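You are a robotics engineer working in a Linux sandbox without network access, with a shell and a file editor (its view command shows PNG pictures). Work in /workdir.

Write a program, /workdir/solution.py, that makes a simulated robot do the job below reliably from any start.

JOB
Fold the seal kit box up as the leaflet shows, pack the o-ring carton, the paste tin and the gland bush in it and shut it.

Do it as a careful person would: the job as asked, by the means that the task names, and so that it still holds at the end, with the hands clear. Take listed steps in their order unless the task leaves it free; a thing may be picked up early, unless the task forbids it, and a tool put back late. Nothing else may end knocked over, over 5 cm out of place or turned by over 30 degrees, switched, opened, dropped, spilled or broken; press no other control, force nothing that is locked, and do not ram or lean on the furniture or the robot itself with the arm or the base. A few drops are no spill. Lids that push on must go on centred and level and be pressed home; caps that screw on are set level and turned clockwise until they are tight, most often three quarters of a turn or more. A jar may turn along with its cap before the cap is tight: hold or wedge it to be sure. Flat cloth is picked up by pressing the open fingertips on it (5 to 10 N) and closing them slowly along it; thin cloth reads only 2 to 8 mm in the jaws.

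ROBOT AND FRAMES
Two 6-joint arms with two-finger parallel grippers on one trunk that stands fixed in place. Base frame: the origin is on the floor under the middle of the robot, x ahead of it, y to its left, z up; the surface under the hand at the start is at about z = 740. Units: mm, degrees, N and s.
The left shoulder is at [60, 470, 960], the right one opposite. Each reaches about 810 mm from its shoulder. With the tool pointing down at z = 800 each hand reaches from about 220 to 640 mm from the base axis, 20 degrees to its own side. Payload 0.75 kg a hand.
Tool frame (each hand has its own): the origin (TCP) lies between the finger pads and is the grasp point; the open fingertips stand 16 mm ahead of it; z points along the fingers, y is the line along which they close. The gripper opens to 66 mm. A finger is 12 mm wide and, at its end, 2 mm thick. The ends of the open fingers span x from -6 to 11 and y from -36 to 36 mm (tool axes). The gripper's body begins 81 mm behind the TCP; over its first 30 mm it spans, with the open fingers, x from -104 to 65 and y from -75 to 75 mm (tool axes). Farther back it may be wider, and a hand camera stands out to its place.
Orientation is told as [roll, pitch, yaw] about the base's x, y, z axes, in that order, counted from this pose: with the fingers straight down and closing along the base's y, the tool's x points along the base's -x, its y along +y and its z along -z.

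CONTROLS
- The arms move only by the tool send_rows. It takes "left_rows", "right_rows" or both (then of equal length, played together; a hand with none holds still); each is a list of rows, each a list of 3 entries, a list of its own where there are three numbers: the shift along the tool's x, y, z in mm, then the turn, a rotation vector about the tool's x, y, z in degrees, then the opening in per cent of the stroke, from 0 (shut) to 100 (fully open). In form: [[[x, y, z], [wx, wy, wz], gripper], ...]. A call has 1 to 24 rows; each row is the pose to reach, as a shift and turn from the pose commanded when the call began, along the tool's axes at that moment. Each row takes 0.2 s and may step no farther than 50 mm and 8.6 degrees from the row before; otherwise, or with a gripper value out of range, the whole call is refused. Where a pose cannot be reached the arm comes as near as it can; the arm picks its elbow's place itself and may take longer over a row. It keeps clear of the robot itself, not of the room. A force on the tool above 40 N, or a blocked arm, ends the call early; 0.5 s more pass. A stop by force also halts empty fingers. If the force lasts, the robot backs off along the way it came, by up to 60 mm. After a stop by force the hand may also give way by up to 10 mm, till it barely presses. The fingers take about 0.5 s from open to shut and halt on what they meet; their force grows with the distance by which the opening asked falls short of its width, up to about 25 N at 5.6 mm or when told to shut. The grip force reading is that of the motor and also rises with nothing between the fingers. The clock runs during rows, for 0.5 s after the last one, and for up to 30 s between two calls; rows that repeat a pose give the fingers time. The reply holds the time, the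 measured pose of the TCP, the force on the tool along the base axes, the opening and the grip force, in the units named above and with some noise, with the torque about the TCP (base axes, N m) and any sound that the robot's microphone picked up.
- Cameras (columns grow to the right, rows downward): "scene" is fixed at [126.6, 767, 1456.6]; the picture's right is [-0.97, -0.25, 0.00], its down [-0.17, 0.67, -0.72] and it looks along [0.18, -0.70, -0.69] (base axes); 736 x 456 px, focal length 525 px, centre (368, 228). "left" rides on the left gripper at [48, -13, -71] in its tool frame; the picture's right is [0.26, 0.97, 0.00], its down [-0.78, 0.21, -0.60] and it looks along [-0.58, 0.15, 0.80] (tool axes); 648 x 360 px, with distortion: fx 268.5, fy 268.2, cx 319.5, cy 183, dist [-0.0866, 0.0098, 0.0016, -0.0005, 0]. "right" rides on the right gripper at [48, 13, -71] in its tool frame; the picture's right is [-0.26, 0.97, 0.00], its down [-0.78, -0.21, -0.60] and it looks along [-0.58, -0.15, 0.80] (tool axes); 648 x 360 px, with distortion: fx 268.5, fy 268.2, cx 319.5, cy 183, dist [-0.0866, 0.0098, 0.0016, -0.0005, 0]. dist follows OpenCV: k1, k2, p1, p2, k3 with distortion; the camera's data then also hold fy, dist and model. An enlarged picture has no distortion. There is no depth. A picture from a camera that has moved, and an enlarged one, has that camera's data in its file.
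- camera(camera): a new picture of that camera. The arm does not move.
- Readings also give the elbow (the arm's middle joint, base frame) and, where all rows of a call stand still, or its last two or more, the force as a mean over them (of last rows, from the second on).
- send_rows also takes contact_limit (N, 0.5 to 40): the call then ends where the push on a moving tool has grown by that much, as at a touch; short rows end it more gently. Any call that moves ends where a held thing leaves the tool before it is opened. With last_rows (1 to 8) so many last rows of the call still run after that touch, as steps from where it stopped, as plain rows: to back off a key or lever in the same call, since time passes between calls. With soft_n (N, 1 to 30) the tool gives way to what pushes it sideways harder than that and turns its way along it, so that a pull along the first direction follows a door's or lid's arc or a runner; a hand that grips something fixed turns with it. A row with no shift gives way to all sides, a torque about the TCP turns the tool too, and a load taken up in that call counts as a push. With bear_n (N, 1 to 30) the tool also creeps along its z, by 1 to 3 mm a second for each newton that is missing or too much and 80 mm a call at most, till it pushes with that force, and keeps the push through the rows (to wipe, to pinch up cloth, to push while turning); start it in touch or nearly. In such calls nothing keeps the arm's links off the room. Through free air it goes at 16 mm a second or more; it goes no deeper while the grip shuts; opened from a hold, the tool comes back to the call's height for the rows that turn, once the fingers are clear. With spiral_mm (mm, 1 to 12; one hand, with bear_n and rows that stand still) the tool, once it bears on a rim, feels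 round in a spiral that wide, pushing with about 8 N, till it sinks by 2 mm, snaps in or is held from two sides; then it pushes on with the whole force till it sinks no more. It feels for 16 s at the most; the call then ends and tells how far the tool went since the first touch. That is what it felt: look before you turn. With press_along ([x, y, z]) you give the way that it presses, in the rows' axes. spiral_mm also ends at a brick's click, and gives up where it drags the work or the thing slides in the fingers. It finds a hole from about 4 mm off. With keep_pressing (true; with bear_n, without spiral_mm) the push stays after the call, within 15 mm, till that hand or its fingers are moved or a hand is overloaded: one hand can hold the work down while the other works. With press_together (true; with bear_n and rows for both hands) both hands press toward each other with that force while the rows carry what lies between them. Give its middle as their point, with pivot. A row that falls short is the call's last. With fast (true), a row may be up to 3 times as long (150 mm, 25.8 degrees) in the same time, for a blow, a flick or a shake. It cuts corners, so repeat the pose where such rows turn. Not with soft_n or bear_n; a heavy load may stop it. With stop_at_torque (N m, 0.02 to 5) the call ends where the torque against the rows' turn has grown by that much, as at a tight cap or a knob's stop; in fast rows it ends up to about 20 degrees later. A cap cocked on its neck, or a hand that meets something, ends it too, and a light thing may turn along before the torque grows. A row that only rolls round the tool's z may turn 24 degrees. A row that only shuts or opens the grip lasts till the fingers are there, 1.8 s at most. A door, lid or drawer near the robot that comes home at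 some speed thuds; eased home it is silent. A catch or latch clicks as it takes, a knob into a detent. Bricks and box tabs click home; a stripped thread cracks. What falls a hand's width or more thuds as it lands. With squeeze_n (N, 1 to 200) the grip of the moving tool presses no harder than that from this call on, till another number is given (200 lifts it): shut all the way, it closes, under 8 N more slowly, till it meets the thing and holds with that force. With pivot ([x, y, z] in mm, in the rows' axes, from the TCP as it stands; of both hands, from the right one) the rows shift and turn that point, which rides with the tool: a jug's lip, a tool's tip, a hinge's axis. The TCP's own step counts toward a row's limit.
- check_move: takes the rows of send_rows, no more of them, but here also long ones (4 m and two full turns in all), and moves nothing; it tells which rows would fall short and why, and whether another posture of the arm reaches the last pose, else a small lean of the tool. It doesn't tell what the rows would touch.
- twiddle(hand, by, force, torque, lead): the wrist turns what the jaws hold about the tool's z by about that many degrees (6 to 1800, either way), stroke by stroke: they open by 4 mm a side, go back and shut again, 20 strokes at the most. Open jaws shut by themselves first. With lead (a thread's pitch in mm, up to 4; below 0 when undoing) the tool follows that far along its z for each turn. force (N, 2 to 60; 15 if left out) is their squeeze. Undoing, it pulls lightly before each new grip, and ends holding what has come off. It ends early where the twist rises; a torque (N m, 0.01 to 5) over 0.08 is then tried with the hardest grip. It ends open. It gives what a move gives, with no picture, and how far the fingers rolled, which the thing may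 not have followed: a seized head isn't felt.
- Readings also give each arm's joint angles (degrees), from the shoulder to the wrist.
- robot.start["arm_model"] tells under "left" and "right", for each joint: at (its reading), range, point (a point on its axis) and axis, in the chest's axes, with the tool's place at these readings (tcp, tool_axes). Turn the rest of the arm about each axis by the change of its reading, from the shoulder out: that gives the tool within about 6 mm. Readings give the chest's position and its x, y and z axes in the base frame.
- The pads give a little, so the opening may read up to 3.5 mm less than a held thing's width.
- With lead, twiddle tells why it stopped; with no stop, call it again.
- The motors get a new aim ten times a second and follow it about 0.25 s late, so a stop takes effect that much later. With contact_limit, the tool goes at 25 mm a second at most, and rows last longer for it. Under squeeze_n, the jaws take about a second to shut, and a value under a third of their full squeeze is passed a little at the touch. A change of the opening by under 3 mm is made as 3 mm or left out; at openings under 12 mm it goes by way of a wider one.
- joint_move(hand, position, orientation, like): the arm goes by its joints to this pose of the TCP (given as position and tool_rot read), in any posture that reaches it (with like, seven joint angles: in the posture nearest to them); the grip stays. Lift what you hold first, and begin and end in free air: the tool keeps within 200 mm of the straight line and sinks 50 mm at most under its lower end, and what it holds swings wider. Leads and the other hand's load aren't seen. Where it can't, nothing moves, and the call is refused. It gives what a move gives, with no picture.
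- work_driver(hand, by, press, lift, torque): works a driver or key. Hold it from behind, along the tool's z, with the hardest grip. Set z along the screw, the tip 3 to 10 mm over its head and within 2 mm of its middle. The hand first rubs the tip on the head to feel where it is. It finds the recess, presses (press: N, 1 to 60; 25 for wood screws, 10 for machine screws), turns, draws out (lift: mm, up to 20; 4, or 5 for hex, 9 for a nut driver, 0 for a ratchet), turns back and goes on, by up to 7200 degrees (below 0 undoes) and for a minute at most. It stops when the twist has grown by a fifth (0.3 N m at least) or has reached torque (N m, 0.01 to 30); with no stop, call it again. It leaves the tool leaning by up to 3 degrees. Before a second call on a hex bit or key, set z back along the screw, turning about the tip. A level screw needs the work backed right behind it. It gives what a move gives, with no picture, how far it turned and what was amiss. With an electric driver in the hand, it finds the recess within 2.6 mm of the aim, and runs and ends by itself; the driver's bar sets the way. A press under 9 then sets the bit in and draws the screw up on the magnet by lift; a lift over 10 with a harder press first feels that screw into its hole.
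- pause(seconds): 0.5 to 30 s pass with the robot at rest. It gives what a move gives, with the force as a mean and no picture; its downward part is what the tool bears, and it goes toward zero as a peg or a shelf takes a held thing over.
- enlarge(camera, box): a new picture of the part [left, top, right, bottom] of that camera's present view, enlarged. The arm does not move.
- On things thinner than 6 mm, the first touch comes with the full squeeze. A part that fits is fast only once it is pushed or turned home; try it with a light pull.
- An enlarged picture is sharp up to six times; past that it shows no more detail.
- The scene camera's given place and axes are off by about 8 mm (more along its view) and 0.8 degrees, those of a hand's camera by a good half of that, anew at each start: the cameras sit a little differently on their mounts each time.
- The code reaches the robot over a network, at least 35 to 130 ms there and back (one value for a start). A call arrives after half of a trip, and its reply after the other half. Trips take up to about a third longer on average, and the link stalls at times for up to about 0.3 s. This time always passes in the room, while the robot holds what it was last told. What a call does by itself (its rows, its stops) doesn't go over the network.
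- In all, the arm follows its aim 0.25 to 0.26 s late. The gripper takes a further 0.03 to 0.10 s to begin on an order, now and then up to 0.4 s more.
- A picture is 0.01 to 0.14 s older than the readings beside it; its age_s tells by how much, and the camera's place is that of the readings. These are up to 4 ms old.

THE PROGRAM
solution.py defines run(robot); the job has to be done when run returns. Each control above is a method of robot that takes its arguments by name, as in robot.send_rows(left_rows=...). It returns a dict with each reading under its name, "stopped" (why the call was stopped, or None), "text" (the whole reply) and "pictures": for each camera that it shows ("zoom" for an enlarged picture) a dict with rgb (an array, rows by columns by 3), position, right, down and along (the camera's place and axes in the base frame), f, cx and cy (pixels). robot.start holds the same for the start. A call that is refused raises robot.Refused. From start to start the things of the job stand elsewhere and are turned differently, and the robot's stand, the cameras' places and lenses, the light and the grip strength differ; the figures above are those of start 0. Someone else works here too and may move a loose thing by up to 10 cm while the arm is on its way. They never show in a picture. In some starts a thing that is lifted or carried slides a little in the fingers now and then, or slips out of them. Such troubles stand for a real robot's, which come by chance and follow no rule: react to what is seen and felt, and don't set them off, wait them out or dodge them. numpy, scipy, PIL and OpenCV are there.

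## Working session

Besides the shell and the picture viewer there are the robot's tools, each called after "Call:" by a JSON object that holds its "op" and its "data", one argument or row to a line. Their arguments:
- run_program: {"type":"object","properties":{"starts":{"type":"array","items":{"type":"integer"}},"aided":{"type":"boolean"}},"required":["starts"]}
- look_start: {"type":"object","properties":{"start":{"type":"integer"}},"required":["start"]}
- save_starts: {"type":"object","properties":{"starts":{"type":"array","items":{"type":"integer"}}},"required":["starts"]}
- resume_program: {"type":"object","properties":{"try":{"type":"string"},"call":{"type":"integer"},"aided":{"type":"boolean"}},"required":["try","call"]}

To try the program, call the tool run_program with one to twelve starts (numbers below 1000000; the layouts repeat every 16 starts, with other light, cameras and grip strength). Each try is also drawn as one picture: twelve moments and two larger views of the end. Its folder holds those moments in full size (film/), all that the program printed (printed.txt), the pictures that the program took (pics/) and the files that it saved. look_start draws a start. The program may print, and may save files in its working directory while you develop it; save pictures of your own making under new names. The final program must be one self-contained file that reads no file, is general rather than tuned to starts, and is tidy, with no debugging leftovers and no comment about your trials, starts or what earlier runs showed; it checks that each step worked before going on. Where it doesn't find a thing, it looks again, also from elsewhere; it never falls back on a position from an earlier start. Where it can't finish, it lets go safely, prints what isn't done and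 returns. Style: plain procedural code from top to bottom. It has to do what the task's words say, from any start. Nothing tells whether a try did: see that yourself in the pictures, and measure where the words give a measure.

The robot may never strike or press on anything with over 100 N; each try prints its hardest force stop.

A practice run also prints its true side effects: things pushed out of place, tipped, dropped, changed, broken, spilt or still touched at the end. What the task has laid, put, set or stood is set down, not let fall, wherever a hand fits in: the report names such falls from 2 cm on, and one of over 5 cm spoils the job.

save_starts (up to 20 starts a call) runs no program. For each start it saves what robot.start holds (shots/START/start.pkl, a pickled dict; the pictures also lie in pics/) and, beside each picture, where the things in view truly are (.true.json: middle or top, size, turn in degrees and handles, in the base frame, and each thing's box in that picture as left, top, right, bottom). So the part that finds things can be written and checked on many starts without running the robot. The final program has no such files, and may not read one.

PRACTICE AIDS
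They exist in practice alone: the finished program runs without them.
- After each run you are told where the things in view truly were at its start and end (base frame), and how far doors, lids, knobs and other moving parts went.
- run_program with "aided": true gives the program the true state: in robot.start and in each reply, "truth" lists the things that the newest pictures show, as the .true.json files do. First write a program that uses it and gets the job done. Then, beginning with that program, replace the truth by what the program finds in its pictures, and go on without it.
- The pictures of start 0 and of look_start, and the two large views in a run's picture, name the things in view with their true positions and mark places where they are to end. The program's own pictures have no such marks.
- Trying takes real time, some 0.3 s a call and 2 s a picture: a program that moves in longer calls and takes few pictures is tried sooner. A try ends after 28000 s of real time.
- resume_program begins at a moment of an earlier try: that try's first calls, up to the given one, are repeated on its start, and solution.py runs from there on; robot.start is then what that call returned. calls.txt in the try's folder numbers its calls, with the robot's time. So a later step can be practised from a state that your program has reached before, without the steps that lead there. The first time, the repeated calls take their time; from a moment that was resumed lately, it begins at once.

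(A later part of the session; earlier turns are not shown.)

Call:
{"op": "run_program", "data": {
  "starts": [118,120,137,103,98,100,123,125,126,127],
  "aided": true
}}

```text
start 118: the program ran to its end; ended at 1557 s after 630 calls; force stops 0; side effects: none; picture: runs/071_start118/film.png
truly, at the start (base frame, mm): seal kit box middle [297.0, 114.0, 741.0], turned 22.0 degrees; o-ring carton middle [232.0, -237.0, 750.0], turned 16.0 degrees; seal kit box inside top [297.0, 116.0, 743.0], turned 22.0 degrees; paste tin middle [366.0, -128.0, 749.0], turned 112.0 degrees; gland bush middle [326.0, -233.0, 750.0], turned 139.0 degrees; jack ram middle [382.0, -357.0, 820.0], turned -90.0 degrees; oil tank middle [462.0, -367.0, 808.0], turned -90.0 degrees; seal kit box left side middle [193.0, 73.0, 741.0], turned to 0.0 degrees (shut 90.0, open 0.0); seal kit box front wall middle [337.0, 14.0, 741.0], turned to -0.0 degrees (shut 90.0, open 0.0); wiper ring middle [294.0, -359.0, 769.0], turned -90.0 degrees; seal kit box left front ear middle [233.0, -27.0, 741.0], turned to -0.0 degrees (shut 90.0, open 0.0); seal kit box wall top middle [348.0, -13.0, 741.0], turned to -0.0 degrees (shut 90.0, open 0.0); seal kit box back wall middle [258.0, 214.0, 741.0], turned to -0.0 degrees (shut 90.0, open 0.0); seal kit box inner wall middle [358.0, -39.0, 741.0], turned to -0.0 degrees (shut 90.0, open 0.0); seal kit box right side middle [402.0, 155.0, 741.0], turned to -0.0 degrees (shut 90.0, open 0.0); seal kit box left back ear middle [154.0, 172.0, 741.0], turned to 0.0 degrees (shut 90.0, open 0.0)
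truly, at the end (base frame, mm): seal kit box middle [378.0, 77.0, 741.0], turned 1.0 degrees; seal kit box inside top [378.0, 78.0, 743.0], turned 1.0 degrees; jack ram middle [382.0, -357.0, 820.0], turned -90.0 degrees; oil tank middle [462.0, -367.0, 808.0], turned -90.0 degrees; wiper ring middle [294.0, -359.0, 769.0], turned -90.0 degrees; ram cylinder middle [466.0, -457.0, 805.0], turned -90.0 degrees; top nut middle [374.0, -449.0, 771.0], turned -90.0 degrees; tank o-ring middle [282.0, -454.0, 769.0], turned -90.0 degrees; jack parts board middle [374.0, -409.0, 755.0], turned -90.0 degrees; seal kit box back wall middle [377.0, 158.0, 767.0], turned to 89.6 degrees (shut 90.0, open 0.0); seal kit box left back ear middle [319.0, 154.0, 767.0], turned to 89.6 degrees (shut 90.0, open 0.0); seal kit box lid middle [378.0, 82.0, 790.0], turned to 92.4 degrees (shut 90.0, open 0.0); seal kit box left lid wing middle [295.0, 79.0, 770.0], turned to 88.0 degrees (shut 90.0, open 0.0); jack base middle [389.0, -640.0, 788.0], turned -90.0 degrees; seal kit box left side middle [291.0, 76.0, 767.0], turned to 89.8 degrees (shut 90.0, open 0.0); seal kit box right lid wing middle [461.0, 80.0, 770.0], turned to 88.0 degrees (shut 90.0, open 0.0)
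truly, parts that move: seal kit box left side turns from 90 (shut) to 0 (open) degrees: 0 at the start, 0 to 150.5 on the way, 89.8 at the end; seal kit box front wall turns from 90 (shut) to 0 (open) degrees: -0 at the start, -3.4 to 90.5 on the way, 89.5 at the end; seal kit box left front ear turns from 90 (shut) to 0 (open) degrees: -0 at the start, -36.4 to 148.1 on the way, 89.6 at the end; seal kit box wall top turns from 90 (shut) to 0 (open) degrees: -0 at the start, -0.6 to 96.2 on the way, 83.7 at the end; seal kit box back wall turns from 90 (shut) to 0 (open) degrees: -0 at the start, -0.9 to 90.6 on the way, 89.6 at the end; seal kit box inner wall turns from 90 (shut) to 0 (open) degrees: -0 at the start, -0 to 109.8 on the way, 95.4 at the end; seal kit box right side turns from 90 (shut) to 0 (open) degrees: -0 at the start, -0 to 151.7 on the way, 89.9 at the end; seal kit box left back ear turns from 90 (shut) to 0 (open) degrees: 0 at the start, -36.9 to 148 on the way, 89.6 at the end
DONE

start 120: the program ran to its end; ended at 497 s after 220 calls; force stops 0; side effects: kit box flap is still touched; picture: runs/071_start120/film.png
truly, at the start (base frame, mm): seal kit box middle [327.0, 69.0, 741.0], turned 11.0 degrees; o-ring carton middle [529.0, -208.0, 750.0], turned 18.0 degrees; seal kit box inside top [326.0, 71.0, 743.0], turned 11.0 degrees; paste tin middle [356.0, -185.0, 749.0], turned -154.0 degrees; gland bush middle [249.0, -192.0, 750.0], turned -139.0 degrees; jack ram middle [382.0, -307.0, 820.0], turned -90.0 degrees; oil tank middle [462.0, -317.0, 808.0], turned -90.0 degrees; ram cylinder middle [466.0, -407.0, 805.0], turned -90.0 degrees; wiper ring middle [294.0, -309.0, 769.0], turned -90.0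 degrees; top nut middle [374.0, -399.0, 771.0], turned -90.0 degrees; jack parts board middle [374.0, -359.0, 755.0], turned -90.0 degrees; seal kit box front wall middle [347.0, -36.0, 741.0], turned to -0.0 degrees (shut 90.0, open 0.0); seal kit box right side middle [437.0, 90.0, 741.0], turned to 0.0 degrees (shut 90.0, open 0.0); tank o-ring middle [282.0, -404.0, 769.0], turned -90.0 degrees; seal kit box back wall middle [307.0, 175.0, 741.0], turned to -0.0 degrees (shut 90.0, open 0.0); seal kit box wall top middle [352.0, -64.0, 741.0], turned to -0.0 degrees (shut 90.0, open 0.0)
truly, at the end (base frame, mm): seal kit box middle [331.0, 271.0, 809.0], turned 45.0 degrees; o-ring carton middle [529.0, -208.0, 750.0], turned 18.0 degrees; seal kit box inside top [331.0, 271.0, 811.0], turned 45.0 degrees; paste tin middle [356.0, -185.0, 749.0], turned -154.0 degrees; gland bush middle [249.0, -192.0, 750.0], turned -139.0 degrees; seal kit box right back ear middle [336.0, 400.0, 874.0], turned to -17.0 degrees (shut 90.0, open 0.0); seal kit box right lid wing middle [266.0, 477.0, 901.0], turned to 0.1 degrees (shut 90.0, open 0.0); seal kit box lid middle [197.0, 403.0, 900.0], turned to 2.4 degrees (shut 90.0, open 0.0); seal kit box back wall middle [261.0, 340.0, 852.0], turned to 2.8 degrees (shut 90.0, open 0.0); seal kit box lid flap middle [136.0, 463.0, 946.0], turned to 1.5 degrees (shut 90.0, open 0.0); seal kit box right side middle [400.0, 326.0, 833.0], turned to 87.9 degrees (shut 90.0, open 0.0); jack ram middle [382.0, -307.0, 820.0], turned -90.0 degrees; seal kit box left lid wing middle [124.0, 332.0, 901.0], turned to 0.6 degrees (shut 90.0, open 0.0); seal kit box left back ear middle [187.0, 258.0, 860.0], turned to 0.2 degrees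 (shut 90.0, open 0.0); oil tank middle [462.0, -317.0, 808.0], turned -90.0 degrees; ram cylinder middle [466.0, -407.0, 805.0], turned -90.0 degrees
truly, parts that move: seal kit box front wall turns from 90 (shut) to 0 (open) degrees: -0 at the start, -0 to 2.2 on the way, 2.1 at the end; seal kit box right side turns from 90 (shut) to 0 (open) degrees: 0 at the start, 0 to 150.4 on the way, 87.9 at the end; seal kit box back wall turns from 90 (shut) to 0 (open) degrees: -0 at the start, -2.1 to 3.7 on the way, 2.8 at the end; seal kit box wall top turns from 90 (shut) to 0 (open) degrees: -0 at the start, -0 to 1.7 on the way, 1.7 at the end; seal kit box left side turns from 90 (shut) to 0 (open) degrees: 0 at the start, 0 to 55.3 on the way, 23.1 at the end; seal kit box right front ear turns from 90 (shut) to 0 (open) degrees: -0 at the start, -35.5 to -0 on the way, -16.1 at the end; seal kit box right back ear turns from 90 (shut) to 0 (open) degrees: 0 at the start, -36 to 0 on the way, -17 at the end; seal kit box left back ear turns from 90 (shut) to 0 (open) degrees: 0 at the start, 0 to 0.2 on the way, 0.2 at the end
NOT DONE fold_sides the box was lost from sight

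start 137: the program ran to its end; ended at 1625 s after 656 calls; force stops 0; side effects: none; picture: runs/071_start137/film.png
truly, at the start (base frame, mm): seal kit box middle [432.0, 154.0, 741.0], turned -6.0 degrees; o-ring carton middle [434.0, -125.0, 750.0], turned 94.0 degrees; seal kit box inside top [433.0, 155.0, 743.0], turned -6.0 degrees; paste tin middle [294.0, -25.0, 749.0], turned 124.0 degrees; gland bush middle [618.0, -99.0, 750.0], turned -25.0 degrees; jack ram middle [432.0, -257.0, 820.0], turned -90.0 degrees; wiper ring middle [344.0, -259.0, 769.0], turned -90.0 degrees; seal kit box left side middle [321.0, 166.0, 741.0], turned to 0.0 degrees (shut 90.0, open 0.0); seal kit box inner wall middle [415.0, -10.0, 741.0], turned to -0.0 degrees (shut 90.0, open 0.0); seal kit box left front ear middle [310.0, 59.0, 741.0], turned to -0.0 degrees (shut 90.0, open 0.0); seal kit box wall top middle [418.0, 18.0, 741.0], turned to -0.0 degrees (shut 90.0, open 0.0); oil tank middle [512.0, -267.0, 808.0], turned -90.0 degrees; seal kit box front wall middle [421.0, 47.0, 741.0], turned to -0.0 degrees (shut 90.0, open 0.0); seal kit box left back ear middle [333.0, 272.0, 741.0], turned to 0.0 degrees (shut 90.0, open 0.0); jack parts board middle [424.0, -309.0, 755.0], turned -90.0 degrees; seal kit box back wall middle [444.0, 260.0, 741.0], turned to -0.0 degrees (shut 90.0, open 0.0)
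truly, at the end (base frame, mm): seal kit box inside top [344.0, 63.0, 743.0], turned 9.0 degrees; jack ram middle [432.0, -257.0, 820.0], turned -90.0 degrees; tank o-ring middle [332.0, -354.0, 769.0], turned -90.0 degrees; top nut middle [424.0, -349.0, 771.0], turned -90.0 degrees; wiper ring middle [344.0, -259.0, 769.0], turned -90.0 degrees; ram cylinder middle [516.0, -357.0, 805.0], turned -90.0 degrees; oil tank middle [512.0, -267.0, 808.0], turned -90.0 degrees; jack parts board middle [424.0, -309.0, 755.0], turned -90.0 degrees; jack base middle [439.0, -540.0, 788.0], turned -90.0 degrees; seal kit box back wall middle [331.0, 143.0, 767.0], turned to 87.8 degrees (shut 90.0, open 0.0); seal kit box left back ear middle [274.0, 129.0, 767.0], turned to 89.5 degrees (shut 90.0, open 0.0); seal kit box lid middle [343.0, 68.0, 789.0], turned to 94.7 degrees (shut 90.0, open 0.0); seal kit box right lid wing middle [425.0, 79.0, 769.0], turned to 88.0 degrees (shut 90.0, open 0.0); seal kit box right side middle [430.0, 75.0, 767.0], turned to 89.7 degrees (shut 90.0, open 0.0); seal kit box leaflet middle [679.0, 233.0, 873.0], turned -91.0 degrees; seal kit box wall top middle [357.0, -16.0, 793.0], turned to 89.8 degrees (shut 90.0, open 0.0)
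truly, parts that move: seal kit box left side turns from 90 (shut) to 0 (open) degrees: 0 at the start, 0 to 148.5 on the way, 89.7 at the end; seal kit box inner wall turns from 90 (shut) to 0 (open) degrees: -0 at the start, -0 to 109.1 on the way, 89.4 at the end; seal kit box left front ear turns from 90 (shut) to 0 (open) degrees: -0 at the start, -28.2 to 148.3 on the way, 89.6 at the end; seal kit box wall top turns from 90 (shut) to 0 (open) degrees: -0 at the start, -0.5 to 94.9 on the way, 89.8 at the end; seal kit box front wall turns from 90 (shut) to 0 (open) degrees: -0 at the start, -4.5 to 90.7 on the way, 89.4 at the end; seal kit box left back ear turns from 90 (shut) to 0 (open) degrees: 0 at the start, -28.6 to 148.3 on the way, 89.5 at the end; seal kit box back wall turns from 90 (shut) to 0 (open) degrees: -0 at the start, -1.3 to 90.5 on the way, 87.8 at the end; seal kit box lid turns from 90 (shut) to 0 (open) degrees: 0 at the start, -2.1 to 94.9 on the way, 94.7 at the end
DONE

start 103: the program ran to its end; ended at 1692 s after 703 calls; force stops 0; side effects: none; picture: runs/071_start103/film.png
truly, at the start (base frame, mm): seal kit box middle [370.0, 236.0, 741.0], turned -4.0 degrees; o-ring carton middle [361.0, -25.0, 750.0], turned 69.0 degrees; seal kit box inside top [370.0, 238.0, 743.0], turned -4.0 degrees; paste tin middle [570.0, -27.0, 749.0], turned -74.0 degrees; gland bush middle [451.0, -92.0, 750.0], turned -108.0 degrees; seal kit box front wall middle [363.0, 129.0, 741.0], turned to -0.0 degrees (shut 90.0, open 0.0); seal kit box left side middle [258.0, 244.0, 741.0], turned to -0.0 degrees (shut 90.0, open 0.0); seal kit box wall top middle [361.0, 101.0, 741.0], turned to -0.0 degrees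 (shut 90.0, open 0.0); seal kit box back wall middle [377.0, 343.0, 741.0], turned to -0.0 degrees (shut 90.0, open 0.0); seal kit box right side middle [482.0, 229.0, 741.0], turned to 0.0 degrees (shut 90.0, open 0.0); seal kit box left front ear middle [251.0, 137.0, 741.0], turned to -0.0 degrees (shut 90.0, open 0.0); seal kit box inner wall middle [359.0, 72.0, 741.0], turned to -0.0 degrees (shut 90.0, open 0.0); seal kit box right front ear middle [475.0, 122.0, 741.0], turned to -0.0 degrees (shut 90.0, open 0.0); seal kit box left back ear middle [266.0, 350.0, 741.0], turned to 0.0 degrees (shut 90.0, open 0.0); seal kit box right back ear middle [489.0, 336.0, 741.0], turned to 0.0 degrees (shut 90.0, open 0.0); seal kit box lid middle [384.0, 445.0, 741.0], turned to 0.0 degrees (shut 90.0, open 0.0)
truly, at the end (base frame, mm): seal kit box middle [346.0, 115.0, 741.0], turned 9.0 degrees; tank o-ring middle [382.0, -304.0, 769.0], turned -90.0 degrees; jack ram middle [482.0, -207.0, 820.0], turned -90.0 degrees; top nut middle [474.0, -299.0, 771.0], turned -90.0 degrees; wiper ring middle [394.0, -209.0, 769.0], turned -90.0 degrees; seal kit box back wall middle [333.0, 196.0, 767.0], turned to 87.7 degrees (shut 90.0, open 0.0); ram cylinder middle [566.0, -307.0, 805.0], turned -90.0 degrees; jack parts board middle [474.0, -259.0, 755.0], turned -90.0 degrees; seal kit box left back ear middle [276.0, 183.0, 767.0], turned to 89.5 degrees (shut 90.0, open 0.0); jack base middle [489.0, -490.0, 788.0], turned -90.0 degrees; oil tank middle [562.0, -217.0, 808.0], turned -90.0 degrees; seal kit box lid middle [345.0, 122.0, 789.0], turned to 94.7 degrees (shut 90.0, open 0.0); seal kit box right lid wing middle [425.0, 132.0, 770.0], turned to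 91.8 degrees (shut 90.0, open 0.0); seal kit box right side middle [431.0, 128.0, 767.0], turned to 89.8 degrees (shut 90.0, open 0.0); seal kit box left lid wing middle [263.0, 106.0, 770.0], turned to 88.1 degrees (shut 90.0, open 0.0); seal kit box left side middle [260.0, 101.0, 767.0], turned to 89.7 degrees (shut 90.0, open 0.0)
truly, parts that move: seal kit box front wall turns from 90 (shut) to 0 (open) degrees: -0 at the start, -2 to 90.5 on the way, 89.4 at the end; seal kit box left side turns from 90 (shut) to 0 (open) degrees: -0 at the start, -0 to 148.8 on the way, 89.7 at the end; seal kit box wall top turns from 90 (shut) to 0 (open) degrees: -0 at the start, -0.8 to 98 on the way, 88.2 at the end; seal kit box back wall turns from 90 (shut) to 0 (open) degrees: -0 at the start, -0.9 to 91.1 on the way, 87.7 at the end; seal kit box right side turns from 90 (shut) to 0 (open) degrees: 0 at the start, 0 to 151 on the way, 89.8 at the end; seal kit box left front ear turns from 90 (shut) to 0 (open) degrees: -0 at the start, -29.1 to 148.5 on the way, 89.6 at the end; seal kit box inner wall turns from 90 (shut) to 0 (open) degrees: -0 at the start, -0 to 110.3 on the way, 91 at the end; seal kit box right front ear turns from 90 (shut) to 0 (open) degrees: -0 at the start, -38.5 to 147.5 on the way, 89.6 at the end
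DONE

start 98: the program ran to its end; ended at 1637 s after 682 calls; force stops 0; side effects: none; picture: runs/071_start98/film.png
truly, at the start (base frame, mm): seal kit box middle [367.0, 116.0, 741.0], turned 32.0 degrees; o-ring carton middle [477.0, -101.0, 750.0], turned -79.0 degrees; seal kit box inside top [366.0, 118.0, 743.0], turned 32.0 degrees; paste tin middle [578.0, -107.0, 749.0], turned -140.0 degrees; gland bush middle [300.0, -82.0, 750.0], turned -5.0 degrees; jack ram middle [432.0, -207.0, 820.0], turned -90.0 degrees; wiper ring middle [344.0, -209.0, 769.0], turned -90.0 degrees; oil tank middle [512.0, -217.0, 808.0], turned -90.0 degrees; top nut middle [424.0, -299.0, 771.0], turned -90.0 degrees; tank o-ring middle [332.0, -304.0, 769.0], turned -90.0 degrees; jack parts board middle [424.0, -259.0, 755.0], turned -90.0 degrees; ram cylinder middle [516.0, -307.0, 805.0], turned -90.0 degrees; seal kit box left front ear middle [329.0, -34.0, 741.0], turned to -0.0 degrees (shut 90.0, open 0.0); seal kit box left side middle [272.0, 57.0, 741.0], turned to 0.0 degrees (shut 90.0, open 0.0); seal kit box left back ear middle [215.0, 147.0, 741.0], turned to 0.0 degrees (shut 90.0, open 0.0); seal kit box inner wall middle [454.0, -23.0, 741.0], turned to -0.0 degrees (shut 90.0, open 0.0)
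truly, at the end (base frame, mm): seal kit box middle [384.0, 72.0, 741.0], turned 3.0 degrees; seal kit box inside top [384.0, 73.0, 743.0], turned 3.0 degrees; tank o-ring middle [332.0, -304.0, 769.0], turned -90.0 degrees; jack ram middle [432.0, -207.0, 820.0], turned -90.0 degrees; top nut middle [424.0, -299.0, 771.0], turned -90.0 degrees; ram cylinder middle [516.0, -307.0, 805.0], turned -90.0 degrees; wiper ring middle [344.0, -209.0, 769.0], turned -90.0 degrees; jack parts board middle [424.0, -259.0, 755.0], turned -90.0 degrees; oil tank middle [512.0, -217.0, 808.0], turned -90.0 degrees; jack base middle [439.0, -490.0, 788.0], turned -90.0 degrees; seal kit box back wall middle [380.0, 154.0, 767.0], turned to 88.7 degrees (shut 90.0, open 0.0); seal kit box left back ear middle [323.0, 147.0, 767.0], turned to 89.5 degrees (shut 90.0, open 0.0); seal kit box lid middle [384.0, 78.0, 789.0], turned to 93.5 degrees (shut 90.0, open 0.0); clevis pin middle [330.0, -662.0, 775.0], turned -90.0 degrees; pump plunger middle [452.0, -658.0, 786.0], turned -90.0 degrees; seal kit box left lid wing middle [302.0, 71.0, 770.0], turned to 88.0 degrees (shut 90.0, open 0.0)
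truly, parts that move: seal kit box left front ear turns from 90 (shut) to 0 (open) degrees: -0 at the start, -36.4 to 147.5 on the way, 89.6 at the end; seal kit box left side turns from 90 (shut) to 0 (open) degrees: 0 at the start, 0 to 150.6 on the way, 89.9 at the end; seal kit box left back ear turns from 90 (shut) to 0 (open) degrees: 0 at the start, -36.9 to 148.2 on the way, 89.5 at the end; seal kit box inner wall turns from 90 (shut) to 0 (open) degrees: -0 at the start, -0 to 109.5 on the way, 89.2 at the end; seal kit box back wall turns from 90 (shut) to 0 (open) degrees: -0 at the start, -1.4 to 90.5 on the way, 88.7 at the end; seal kit box right side turns from 90 (shut) to 0 (open) degrees: -0 at the start, -0 to 150.8 on the way, 89.9 at the end; seal kit box front wall turns from 90 (shut) to 0 (open) degrees: -0 at the start, -1.2 to 90.5 on the way, 89.4 at the end; seal kit box right back ear turns from 90 (shut) to 0 (open) degrees: 0 at the start, -38.4 to 148.3 on the way, 89.5 at the end
DONE

start 100: the program ran to its end; ended at 1607 s after 681 calls; force stops 0; side effects: none; picture: runs/071_start100/film.png
truly, at the start (base frame, mm): seal kit box middle [290.0, 115.0, 741.0], turned 13.0 degrees; o-ring carton middle [437.0, -105.0, 750.0], turned -169.0 degrees; seal kit box inside top [289.0, 117.0, 743.0], turned 13.0 degrees; paste tin middle [241.0, -223.0, 749.0], turned 2.0 degrees; gland bush middle [380.0, -261.0, 750.0], turned 134.0 degrees; jack ram middle [382.0, -357.0, 820.0], turned -90.0 degrees; seal kit box right side middle [399.0, 141.0, 741.0], turned to 0.0 degrees (shut 90.0, open 0.0); seal kit box front wall middle [315.0, 11.0, 741.0], turned to -0.0 degrees (shut 90.0, open 0.0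); oil tank middle [462.0, -367.0, 808.0], turned -90.0 degrees; seal kit box right front ear middle [424.0, 37.0, 741.0], turned to -0.0 degrees (shut 90.0, open 0.0); seal kit box wall top middle [321.0, -17.0, 741.0], turned to -0.0 degrees (shut 90.0, open 0.0); seal kit box back wall middle [265.0, 219.0, 741.0], turned to -0.0 degrees (shut 90.0, open 0.0); seal kit box inner wall middle [328.0, -45.0, 741.0], turned to -0.0 degrees (shut 90.0, open 0.0); seal kit box right back ear middle [374.0, 245.0, 741.0], turned to 0.0 degrees (shut 90.0, open 0.0); seal kit box left front ear middle [206.0, -16.0, 741.0], turned to -0.0 degrees (shut 90.0, open 0.0); wiper ring middle [294.0, -359.0, 769.0], turned -90.0 degrees
truly, at the end (base frame, mm): seal kit box middle [345.0, 57.0, 741.0], turned 8.0 degrees; seal kit box inside top [344.0, 58.0, 743.0], turned 8.0 degrees; jack ram middle [382.0, -357.0, 820.0], turned -90.0 degrees; oil tank middle [462.0, -367.0, 808.0], turned -90.0 degrees; wiper ring middle [294.0, -359.0, 769.0], turned -90.0 degrees; ram cylinder middle [466.0, -457.0, 805.0], turned -90.0 degrees; top nut middle [374.0, -449.0, 771.0], turned -90.0 degrees; tank o-ring middle [282.0, -454.0, 769.0], turned -90.0 degrees; jack parts board middle [374.0, -409.0, 755.0], turned -90.0 degrees; seal kit box back wall middle [334.0, 138.0, 767.0], turned to 87.7 degrees (shut 90.0, open 0.0); seal kit box left back ear middle [277.0, 127.0, 767.0], turned to 89.5 degrees (shut 90.0, open 0.0); seal kit box lid middle [344.0, 64.0, 789.0], turned to 94.8 degrees (shut 90.0, open 0.0); jack base middle [389.0, -640.0, 788.0], turned -90.0 degrees; seal kit box leaflet middle [617.0, 146.0, 873.0], turned -88.0 degrees; seal kit box right lid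 wing middle [426.0, 72.0, 769.0], turned to 88.0 degrees (shut 90.0, open 0.0); seal kit box right side middle [430.0, 68.0, 767.0], turned to 90.0 degrees (shut 90.0, open 0.0)
truly, parts that move: seal kit box right side turns from 90 (shut) to 0 (open) degrees: 0 at the start, 0 to 151 on the way, 90 at the end; seal kit box front wall turns from 90 (shut) to 0 (open) degrees: -0 at the start, -2.7 to 90.6 on the way, 89.4 at the end; seal kit box right front ear turns from 90 (shut) to 0 (open) degrees: -0 at the start, -38.6 to 147.7 on the way, 89.6 at the end; seal kit box wall top turns from 90 (shut) to 0 (open) degrees: -0 at the start, -0.3 to 97.4 on the way, 88.8 at the end; seal kit box back wall turns from 90 (shut) to 0 (open) degrees: -0 at the start, -1 to 91.1 on the way, 87.7 at the end; seal kit box inner wall turns from 90 (shut) to 0 (open) degrees: -0 at the start, -0 to 110.3 on the way, 90.4 at the end; seal kit box right back ear turns from 90 (shut) to 0 (open) degrees: 0 at the start, -38.9 to 147.5 on the way, 89.5 at the end; seal kit box left front ear turns from 90 (shut) to 0 (open) degrees: -0 at the start, -37.3 to 148.4 on the way, 89.6 at the end
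DONE

start 123: the program ran to its end; ended at 1873 s after 798 calls; force stops 0; side effects: none; picture: runs/071_start123/film.png
truly, at the start (base frame, mm): seal kit box middle [429.0, 153.0, 741.0], turned 0.0 degrees; o-ring carton middle [336.0, -106.0, 750.0], turned -105.0 degrees; seal kit box inside top [429.0, 155.0, 743.0], turned 0.0 degrees; paste tin middle [562.0, -99.0, 749.0], turned 111.0 degrees; gland bush middle [432.0, -113.0, 750.0], turned 32.0 degrees; jack ram middle [432.0, -307.0, 820.0], turned -90.0 degrees; seal kit box left side middle [317.0, 154.0, 741.0], turned to 0.0 degrees (shut 90.0, open 0.0); wiper ring middle [344.0, -309.0, 769.0], turned -90.0 degrees; seal kit box inner wall middle [428.0, -12.0, 741.0], turned to -0.0 degrees (shut 90.0, open 0.0); oil tank middle [512.0, -317.0, 808.0], turned -90.0 degrees; seal kit box left back ear middle [317.0, 260.0, 741.0], turned to 0.0 degrees (shut 90.0, open 0.0); seal kit box back wall middle [429.0, 260.0, 741.0], turned to -0.0 degrees (shut 90.0, open 0.0); seal kit box wall top middle [428.0, 17.0, 741.0], turned to -0.0 degrees (shut 90.0, open 0.0); seal kit box left front ear middle [316.0, 46.0, 741.0], turned to -0.0 degrees (shut 90.0, open 0.0); seal kit box front wall middle [428.0, 46.0, 741.0], turned to -0.0 degrees (shut 90.0, open 0.0); seal kit box right side middle [541.0, 152.0, 741.0], turned to 0.0 degrees (shut 90.0, open 0.0)
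truly, at the end (base frame, mm): seal kit box middle [385.0, 85.0, 741.0], turned 1.0 degrees; seal kit box inside top [385.0, 87.0, 743.0], turned 1.0 degrees; jack ram middle [432.0, -307.0, 820.0], turned -90.0 degrees; tank o-ring middle [332.0, -404.0, 769.0], turned -90.0 degrees; wiper ring middle [344.0, -309.0, 769.0], turned -90.0 degrees; top nut middle [424.0, -399.0, 771.0], turned -90.0 degrees; oil tank middle [512.0, -317.0, 808.0], turned -90.0 degrees; ram cylinder middle [516.0, -407.0, 805.0], turned -90.0 degrees; jack parts board middle [424.0, -359.0, 755.0], turned -90.0 degrees; seal kit box left back ear middle [325.0, 162.0, 767.0], turned to 89.5 degrees (shut 90.0, open 0.0); seal kit box back wall middle [383.0, 167.0, 767.0], turned to 87.6 degrees (shut 90.0, open 0.0); seal kit box lid middle [385.0, 92.0, 790.0], turned to 94.4 degrees (shut 90.0, open 0.0); jack base middle [439.0, -590.0, 788.0], turned -90.0 degrees; seal kit box left lid wing middle [302.0, 88.0, 770.0], turned to 88.0 degrees (shut 90.0, open 0.0); seal kit box left side middle [298.0, 83.0, 767.0], turned to 89.7 degrees (shut 90.0, open 0.0); seal kit box right lid wing middle [467.0, 91.0, 770.0], turned to 88.4 degrees (shut 90.0, open 0.0)
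truly, parts that move: seal kit box left side turns from 90 (shut) to 0 (open) degrees: 0 at the start, 0 to 149.5 on the way, 89.7 at the end; seal kit box inner wall turns from 90 (shut) to 0 (open) degrees: -0 at the start, -0 to 109.6 on the way, 88.7 at the end; seal kit box left back ear turns from 90 (shut) to 0 (open) degrees: 0 at the start, -32.6 to 148.2 on the way, 89.5 at the end; seal kit box back wall turns from 90 (shut) to 0 (open) degrees: -0 at the start, -1.3 to 90.7 on the way, 87.6 at the end; seal kit box wall top turns from 90 (shut) to 0 (open) degrees: -0 at the start, -0.7 to 97.2 on the way, 90.5 at the end; seal kit box left front ear turns from 90 (shut) to 0 (open) degrees: -0 at the start, -32.2 to 146.9 on the way, 89.6 at the end; seal kit box front wall turns from 90 (shut) to 0 (open) degrees: -0 at the start, -0.4 to 90.5 on the way, 89.4 at the end; seal kit box right side turns from 90 (shut) to 0 (open) degrees: 0 at the start, 0 to 152.3 on the way, 90.7 at the end
DONE

start 125: the program ran to its end; ended at 1627 s after 650 calls; force stops 0; side effects: none; picture: runs/071_start125/film.png
truly, at the start (base frame, mm): seal kit box middle [353.0, 116.0, 741.0], turned 35.0 degrees; o-ring carton middle [440.0, -203.0, 750.0], turned 92.0 degrees; seal kit box inside top [352.0, 118.0, 743.0], turned 35.0 degrees; paste tin middle [565.0, -158.0, 749.0], turned 178.0 degrees; gland bush middle [251.0, -144.0, 750.0], turned -137.0 degrees; jack ram middle [432.0, -307.0, 820.0], turned -90.0 degrees; seal kit box left front ear middle [323.0, -36.0, 741.0], turned to -0.0 degrees (shut 90.0, open 0.0); wiper ring middle [344.0, -309.0, 769.0], turned -90.0 degrees; seal kit box inner wall middle [448.0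, -18.0, 741.0], turned to -0.0 degrees (shut 90.0, open 0.0); seal kit box wall top middle [431.0, 5.0, 741.0], turned to -0.0 degrees (shut 90.0, open 0.0); seal kit box front wall middle [415.0, 29.0, 741.0], turned to -0.0 degrees (shut 90.0, open 0.0); seal kit box left side middle [261.0, 52.0, 741.0], turned to 0.0 degrees (shut 90.0, open 0.0); oil tank middle [512.0, -317.0, 808.0], turned -90.0 degrees; seal kit box left back ear middle [200.0, 140.0, 741.0], turned to 0.0 degrees (shut 90.0, open 0.0); seal kit box back wall middle [292.0, 204.0, 741.0], turned to -0.0 degrees (shut 90.0, open 0.0); jack parts board middle [424.0, -359.0, 755.0], turned -90.0 degrees
truly, at the end (base frame, mm): jack ram middle [432.0, -307.0, 820.0], turned -90.0 degrees; tank o-ring middle [332.0, -404.0, 769.0], turned -90.0 degrees; wiper ring middle [344.0, -309.0, 769.0], turned -90.0 degrees; top nut middle [424.0, -399.0, 771.0], turned -90.0 degrees; oil tank middle [512.0, -317.0, 808.0], turned -90.0 degrees; ram cylinder middle [516.0, -407.0, 805.0], turned -90.0 degrees; jack parts board middle [424.0, -359.0, 755.0], turned -90.0 degrees; seal kit box back wall middle [339.0, 140.0, 767.0], turned to 87.5 degrees (shut 90.0, open 0.0); seal kit box left back ear middle [282.0, 127.0, 767.0], turned to 89.4 degrees (shut 90.0, open 0.0); jack base middle [439.0, -590.0, 788.0], turned -90.0 degrees; seal kit box lid middle [350.0, 65.0, 792.0], turned to 92.9 degrees (shut 90.0, open 0.0); seal kit box right lid wing middle [432.0, 74.0, 772.0], turned to 88.0 degrees (shut 90.0, open 0.0); seal kit box right side middle [437.0, 71.0, 767.0], turned to 90.1 degrees (shut 90.0, open 0.0); seal kit box wall top middle [363.0, -20.0, 793.0], turned to 89.3 degrees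 (shut 90.0, open 0.0); seal kit box left lid wing middle [269.0, 49.0, 772.0], turned to 87.9 degrees (shut 90.0, open 0.0)
truly, parts that move: seal kit box left front ear turns from 90 (shut) to 0 (open) degrees: -0 at the start, -31.7 to 147.9 on the way, 89.6 at the end; seal kit box inner wall turns from 90 (shut) to 0 (open) degrees: -0 at the start, -0 to 105.7 on the way, 89.9 at the end; seal kit box wall top turns from 90 (shut) to 0 (open) degrees: -0 at the start, -1.2 to 98 on the way, 89.3 at the end; seal kit box front wall turns from 90 (shut) to 0 (open) degrees: -0 at the start, -4.1 to 90.6 on the way, 89.4 at the end; seal kit box left side turns from 90 (shut) to 0 (open) degrees: 0 at the start, 0 to 149.3 on the way, 89.6 at the end; seal kit box left back ear turns from 90 (shut) to 0 (open) degrees: 0 at the start, -32.2 to 148.2 on the way, 89.4 at the end; seal kit box back wall turns from 90 (shut) to 0 (open) degrees: -0 at the start, -1 to 90.8 on the way, 87.5 at the end; seal kit box right side turns from 90 (shut) to 0 (open) degrees: -0 at the start, -0 to 151.4 on the way, 90.1 at the end
DONE

start 126: the program ran to its end; ended at 1596 s after 642 calls; force stops 1, the hardest at 45 N; side effects: none; picture: runs/071_start126/film.png
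truly, at the start (base frame, mm): seal kit box middle [400.0, 202.0, 741.0], turned 26.0 degrees; o-ring carton middle [377.0, -64.0, 750.0], turned -127.0 degrees; seal kit box inside top [400.0, 203.0, 743.0], turned 26.0 degrees; paste tin middle [477.0, -72.0, 749.0], turned -98.0 degrees; gland bush middle [516.0, 11.0, 750.0], turned 177.0 degrees; seal kit box right back ear middle [454.0, 347.0, 741.0], turned to 0.0 degrees (shut 90.0, open 0.0); seal kit box back wall middle [353.0, 298.0, 741.0], turned to -0.0 degrees (shut 90.0, open 0.0); seal kit box right side middle [501.0, 251.0, 741.0], turned to 0.0 degrees (shut 90.0, open 0.0); jack ram middle [432.0, -207.0, 820.0], turned -90.0 degrees; seal kit box right lid wing middle [398.0, 437.0, 741.0], turned to 0.0 degrees (shut 90.0, open 0.0); seal kit box lid middle [308.0, 390.0, 741.0], turned to 0.0 degrees (shut 90.0, open 0.0); wiper ring middle [344.0, -209.0, 769.0], turned -90.0 degrees; seal kit box left back ear middle [253.0, 248.0, 741.0], turned to 0.0 degrees (shut 90.0, open 0.0); seal kit box left side middle [300.0, 152.0, 741.0], turned to 0.0 degrees (shut 90.0, open 0.0); seal kit box right front ear middle [548.0, 155.0, 741.0], turned to -0.0 degrees (shut 90.0, open 0.0); seal kit box front wall middle [448.0, 105.0, 741.0], turned to -0.0 degrees (shut 90.0, open 0.0)
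truly, at the end (base frame, mm): seal kit box inside top [337.0, 76.0, 743.0], turned 6.0 degrees; tank o-ring middle [332.0, -304.0, 769.0], turned -90.0 degrees; jack ram middle [432.0, -207.0, 820.0], turned -90.0 degrees; top nut middle [424.0, -299.0, 771.0], turned -90.0 degrees; ram cylinder middle [516.0, -307.0, 805.0], turned -90.0 degrees; wiper ring middle [344.0, -209.0, 769.0], turned -90.0 degrees; jack parts board middle [424.0, -259.0, 755.0], turned -90.0 degrees; oil tank middle [512.0, -217.0, 808.0], turned -90.0 degrees; jack base middle [439.0, -490.0, 788.0], turned -90.0 degrees; seal kit box back wall middle [328.0, 156.0, 767.0], turned to 87.7 degrees (shut 90.0, open 0.0); seal kit box left back ear middle [271.0, 146.0, 767.0], turned to 89.5 degrees (shut 90.0, open 0.0); seal kit box lid middle [336.0, 81.0, 789.0], turned to 94.8 degrees (shut 90.0, open 0.0); clevis pin middle [330.0, -662.0, 775.0], turned -90.0 degrees; seal kit box right lid wing middle [419.0, 88.0, 769.0], turned to 88.0 degrees (shut 90.0, open 0.0); pump plunger middle [452.0, -658.0, 786.0], turned -90.0 degrees; seal kit box right side middle [423.0, 84.0, 767.0], turned to 89.7 degrees (shut 90.0, open 0.0)
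truly, parts that move: seal kit box right back ear turns from 90 (shut) to 0 (open) degrees: 0 at the start, -37.5 to 148.1 on the way, 89.5 at the end; seal kit box back wall turns from 90 (shut) to 0 (open) degrees: -0 at the start, -1.3 to 91.2 on the way, 87.7 at the end; seal kit box right side turns from 90 (shut) to 0 (open) degrees: 0 at the start, 0 to 150.6 on the way, 89.7 at the end; seal kit box right lid wing turns from 90 (shut) to 0 (open) degrees: 0 at the start, 0 to 150.1 on the way, 88 at the end; seal kit box lid turns from 90 (shut) to 0 (open) degrees: 0 at the start, -1.6 to 94.9 on the way, 94.8 at the end; seal kit box left back ear turns from 90 (shut) to 0 (open) degrees: 0 at the start, -31.4 to 147.7 on the way, 89.5 at the end; seal kit box left side turns from 90 (shut) to 0 (open) degrees: 0 at the start, 0 to 149 on the way, 89.7 at the end; seal kit box right front ear turns from 90 (shut) to 0 (open) degrees: -0 at the start, -37.1 to 148.2 on the way, 89.6 at the end
DONE

start 127: the program ran to its end; ended at 1723 s after 647 calls; force stops 0; side effects: none; picture: runs/071_start127/film.png
truly, at the start (base frame, mm): seal kit box middle [354.0, 189.0, 741.0], turned -17.0 degrees; o-ring carton middle [281.0, -55.0, 750.0], turned 119.0 degrees; seal kit box inside top [354.0, 191.0, 743.0], turned -17.0 degrees; paste tin middle [442.0, -172.0, 749.0], turned 145.0 degrees; gland bush middle [302.0, -160.0, 750.0], turned 80.0 degrees; seal kit box back wall middle [385.0, 292.0, 741.0], turned to -0.0 degrees (shut 90.0, open 0.0); seal kit box right side middle [461.0, 156.0, 741.0], turned to 0.0 degrees (shut 90.0, open 0.0); seal kit box left side middle [246.0, 222.0, 741.0], turned to 0.0 degrees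 (shut 90.0, open 0.0); seal kit box front wall middle [322.0, 87.0, 741.0], turned to -0.0 degrees (shut 90.0, open 0.0); seal kit box right back ear middle [492.0, 259.0, 741.0], turned to 0.0 degrees (shut 90.0, open 0.0); seal kit box left back ear middle [278.0, 324.0, 741.0], turned to 0.0 degrees (shut 90.0, open 0.0); jack ram middle [382.0, -307.0, 820.0], turned -90.0 degrees; seal kit box wall top middle [314.0, 59.0, 741.0], turned to -0.0 degrees (shut 90.0, open 0.0); seal kit box right front ear middle [429.0, 54.0, 741.0], turned to -0.0 degrees (shut 90.0, open 0.0); seal kit box left front ear middle [215.0, 119.0, 741.0], turned to -0.0 degrees (shut 90.0, open 0.0); seal kit box inner wall middle [305.0, 32.0, 741.0], turned to -0.0 degrees (shut 90.0, open 0.0)
truly, at the end (base frame, mm): seal kit box middle [411.0, 73.0, 741.0], turned 6.0 degrees; o-ring carton middle [448.0, 99.0, 753.0], turned -174.0 degrees; seal kit box inside top [410.0, 75.0, 743.0], turned 6.0 degrees; paste tin middle [442.0, -172.0, 749.0], turned 145.0 degrees; gland bush middle [302.0, -160.0, 750.0], turned 80.0 degrees; seal kit box lid flap middle [386.0, 310.0, 882.0], turned to 76.7 degrees (shut 90.0, open 0.0); jack ram middle [382.0, -307.0, 820.0], turned -90.0 degrees; seal kit box left lid wing middle [310.0, 239.0, 835.0], turned to 88.3 degrees (shut 90.0, open 0.0); seal kit box lid middle [391.0, 257.0, 817.0], turned to -0.6 degrees (shut 90.0, open 0.0); oil tank middle [462.0, -317.0, 808.0], turned -90.0 degrees; ram cylinder middle [466.0, -407.0, 805.0], turned -90.0 degrees; seal kit box right lid wing middle [475.0, 256.0, 835.0], turned to 88.3 degrees (shut 90.0, open 0.0); top nut middle [374.0, -399.0, 771.0], turned -90.0 degrees; tank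 o-ring middle [282.0, -404.0, 769.0], turned -90.0 degrees; wiper ring middle [294.0, -309.0, 769.0], turned -90.0 degrees; jack parts board middle [374.0, -359.0, 755.0], turned -90.0 degrees
truly, parts that move: seal kit box back wall turns from 90 (shut) to 0 (open) degrees: -0 at the start, -1.7 to 90.5 on the way, 36.8 at the end; seal kit box right side turns from 90 (shut) to 0 (open) degrees: 0 at the start, 0 to 150.1 on the way, 90.3 at the end; seal kit box left side turns from 90 (shut) to 0 (open) degrees: 0 at the start, 0 to 149.9 on the way, 89.7 at the end; seal kit box front wall turns from 90 (shut) to 0 (open) degrees: -0 at the start, -2.5 to 90.6 on the way, 89.4 at the end; seal kit box right back ear turns from 90 (shut) to 0 (open) degrees: 0 at the start, -33.8 to 147.9 on the way, 87.2 at the end; seal kit box left back ear turns from 90 (shut) to 0 (open) degrees: 0 at the start, -33.7 to 148.3 on the way, 87.3 at the end; seal kit box wall top turns from 90 (shut) to 0 (open) degrees: -0 at the start, -0.5 to 97.9 on the way, 89.4 at the end; seal kit box right front ear turns from 90 (shut) to 0 (open) degrees: -0 at the start, -33.3 to 147.6 on the way, 89.6 at the end
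NOT DONE pack_all there is no place on the bench where the hands can do the next step
```

```bash
cd /workdir; sed -E 's/(nearB|farB|nearF|farF|inner|top)=[-0-9.]+ ?//g; s/  +/ /g' runs/071_start120/notes.txt | tail -n +14 | cut -c1-190 | head -48; echo; awk '/MARK fold_lid_flaps/{p=1} p{print}' runs/071_start127/notes.txt | sed -E 's/(nearB|farB|nearF|farF|inner|top|near|far|front)=[-0-9.]+ ?//g; s/  +/ /g' | cut -c1-170 | head -40
```

```text
fits far 2 [(199, 0.88)]
look 1 far call 72 t None clear 0.88 box [331.6 70.1 740. ] 11.2 tilt -0.0 far=8 || OFF 0.5 0.3 0.2 
caught 50.6 of 54.5 slant -2.8 skated False far=8.4 box [330.0, 69.0, 741.0] 11.0 t0 [ 0.5 -0.4 -0.6]
far left (1, 0) stroke: width 47.0 True far=55.8 box [330.0, 69.0, 741.0] 11.0 t0
fits far 2 [(195, 0.87)]
look 2 far call 84 t None clear 0.87 box [332.8 70.2 740. ] 11.2 tilt -0.0 far=24 || OFF 0.5 0.4 0.3 
far pinch: width 1.9 depth 14 far=78.8 box [331.0, 69.0, 741.0] 11.0 t0
pressed 10 3.8 138.7 [-2.9 3.9 20.5] far=139.5 box [329.0, 68.0, 741.0] 12.0 t0
pressed 13 4.5 141.1 [-1.1 1.4 21.4] far=141.4 box [329.0, 68.0, 741.0] 12.0 t0
pressed 16 5.1 143.2 [ 0.2 1. 22.4] far=143.7 box [329.0, 68.0, 741.0] 12.0 t0
pressed 19 5.8 145.7 [ 1. -2.3 24.8] far=145.7 box [329.0, 68.0, 741.0] 12.0 t0
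pressed 22 6.1 146.7 [ 0.8 -1.8 26.2] far=147.1 box [329.0, 68.0, 741.0] 12.0 t0
pressed 25 6.7 148.6 [ 0.5 -0.8 28.2] far=149.1 box [329.0, 68.0, 741.0] 12.0 t0
pressed 18 7.0 149.6 [ 0.3 0.6 12.3] far=149.7 box [329.0, 68.0, 741.0] 12.0 t0
pressed 17.7 6.7 148.6 [ 0.8 0.8 12.9] far=149.4 box [329.0, 68.0, 741.0] 12.0 t0
pressed 17.9 6.7 148.6 [ 1.3 -1.2 12.8] far=149.3 box [329.0, 68.0, 741.0] 12.0 t0
pressed 18.0 6.7 148.6 [ 1.5 -2.8 13.2] far=149.2 box [329.0, 68.0, 741.0] 12.0 t0
pressed 18.0 6.7 148.7 [ 0.9 -2.6 14. ] far=149.2 box [329.0, 68.0, 741.0] 12.0 t0
pressed 18.0 6.7 148.7 [ 0.8 -3.2 13.7] far=149.2 box [329.0, 68.0, 741.0] 12.0 t0
fits far 2 [(235, 0.82)]
look 3 far call 116 t None clear 0.82 box [333.7 71.6 740. ] 11.3 tilt -0.0 far=87 || OFF -0.1 -0.0 0.1 
MARK far call 116 t None
drag to [380. 200.] 9 by far left
far pinch: width 1.9 depth 14 front=0.6 far=87.5 box [332.0, 71.0, 741.0] 11.0 t0
fits far 2 [(249, 0.82)]
look 4 far call 126 t None clear 0.82 box [379.8 200.2 740. ] 9.5 tilt -0.0 far=88 || OFF -0.2 0.2 0.2 
caught 54.1 of 54.5 slant -2.8 skated False near=0.6 far=88.6 box [376.0, 199.0, 741.0] 9.0 t0 [ 2.6 -0.7 -0.9]
near left (-1, 0) stroke: width 40.0 False near=7.8 far=88.5 box [379.0, 200.0, 741.0] 10.0 t0
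caught 50.2 of 54.5 slant -2.8 skated False near=8.3 far=88.4 box [380.0, 199.0, 741.0] 10.0 t0 [ 0.2 -1.8 -1. ]
near left (-1, 0) stroke: width 47.7 True near=55.3 far=88.4 box [380.0, 199.0, 741.0] 10.0 t0
fits near 2 [(-83, 0.22)]
fits near 3 [(-109, 0.29), (-96, 0.32)]
fits near 3 [(-104, 0.31), (-92, 0.31)]
TROUBLE the box was lost from sight
fits floor 2 [(-48, 0.32)]
fits floor 3 [(-53, 0.37), (-58, 0.34)]
fits floor 3 [(-76, 0.32), (-54, 0.34)]
TROUBLE the box was lost from sight
fits floor 2 [(-58, 0.32)]
fits floor 3 [(-56, 0.34), (-60, 0.37)]
fits floor 3 [(-61, 0.35), (-18, 0.41)]
TROUBLE the box was lost from sight
END the box was lost from sight
MARK end call 220 t 496.7

MARK fold_lid_flaps call 600 t None
rock: width 8.4 back=36.6 box [410.0, 89.0, 790.0] 6.0 t36
rocked 8.4 back=36.8 lid=-0.6 box [410.0, 74.0, 742.0] 6.0 t0
fits back 2 [(387, 0.77), (211, 0.63)]
look 28 back call 609 t None clear 0.77 box [412. 72.3 740. ] 5.6 tilt -0.0 back=36 flap=76 nearW=87 farW=86 || OFF 0.4 -0.9 -0.2 
item o-ring carton 0 [280.9 -57. ] 0.73424137
over o-ring carton [1.4 0.2] 0.74717635
grasp o-ring carton 49.2
carried 49.2 True
fits floor 2 [(313, 0.73)]
look 29 floor call 627 t None clear 0.73 box [411.4 71.8 740. ] 5.9 tilt -0.0 back=36 flap=76 nearW=87 farW=85 || OFF 0.0 -1.4 0.1 farW:85/88
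item o-ring carton 0 [450.2 100.3] 0.6258978
TROUBLE there is no place on the bench where the hands can do the next step
fits floor 2 [(317, 0.73)]
look 30 floor call 635 t None clear 0.73 box [411.4 72. 740. ] 5.8 tilt -0.0 back=36 flap=76 nearW=87 farW=85 || OFF -0.0 -1.2 0.1 farW:85/88
item o-ring carton 0 [451.1 100.5] 0.6758057
TROUBLE there is no place on the bench where the hands can do the next step
fits floor 2 [(316, 0.73)]
look 31 floor call 643 t None clear 0.73 box [411.5 71.8 740. ] 5.9 tilt -0.0 back=36 flap=76 nearW=87 farW=85 || OFF 0.1 -1.4 0.1 farW:85/88
item o-ring carton 0 [451.2 100.3] 0.68407625
TROUBLE there is no place on the bench where the hands can do the next step
END there is no place on the bench where the hands can do the next step
MARK end call 647 t 1722.9
```

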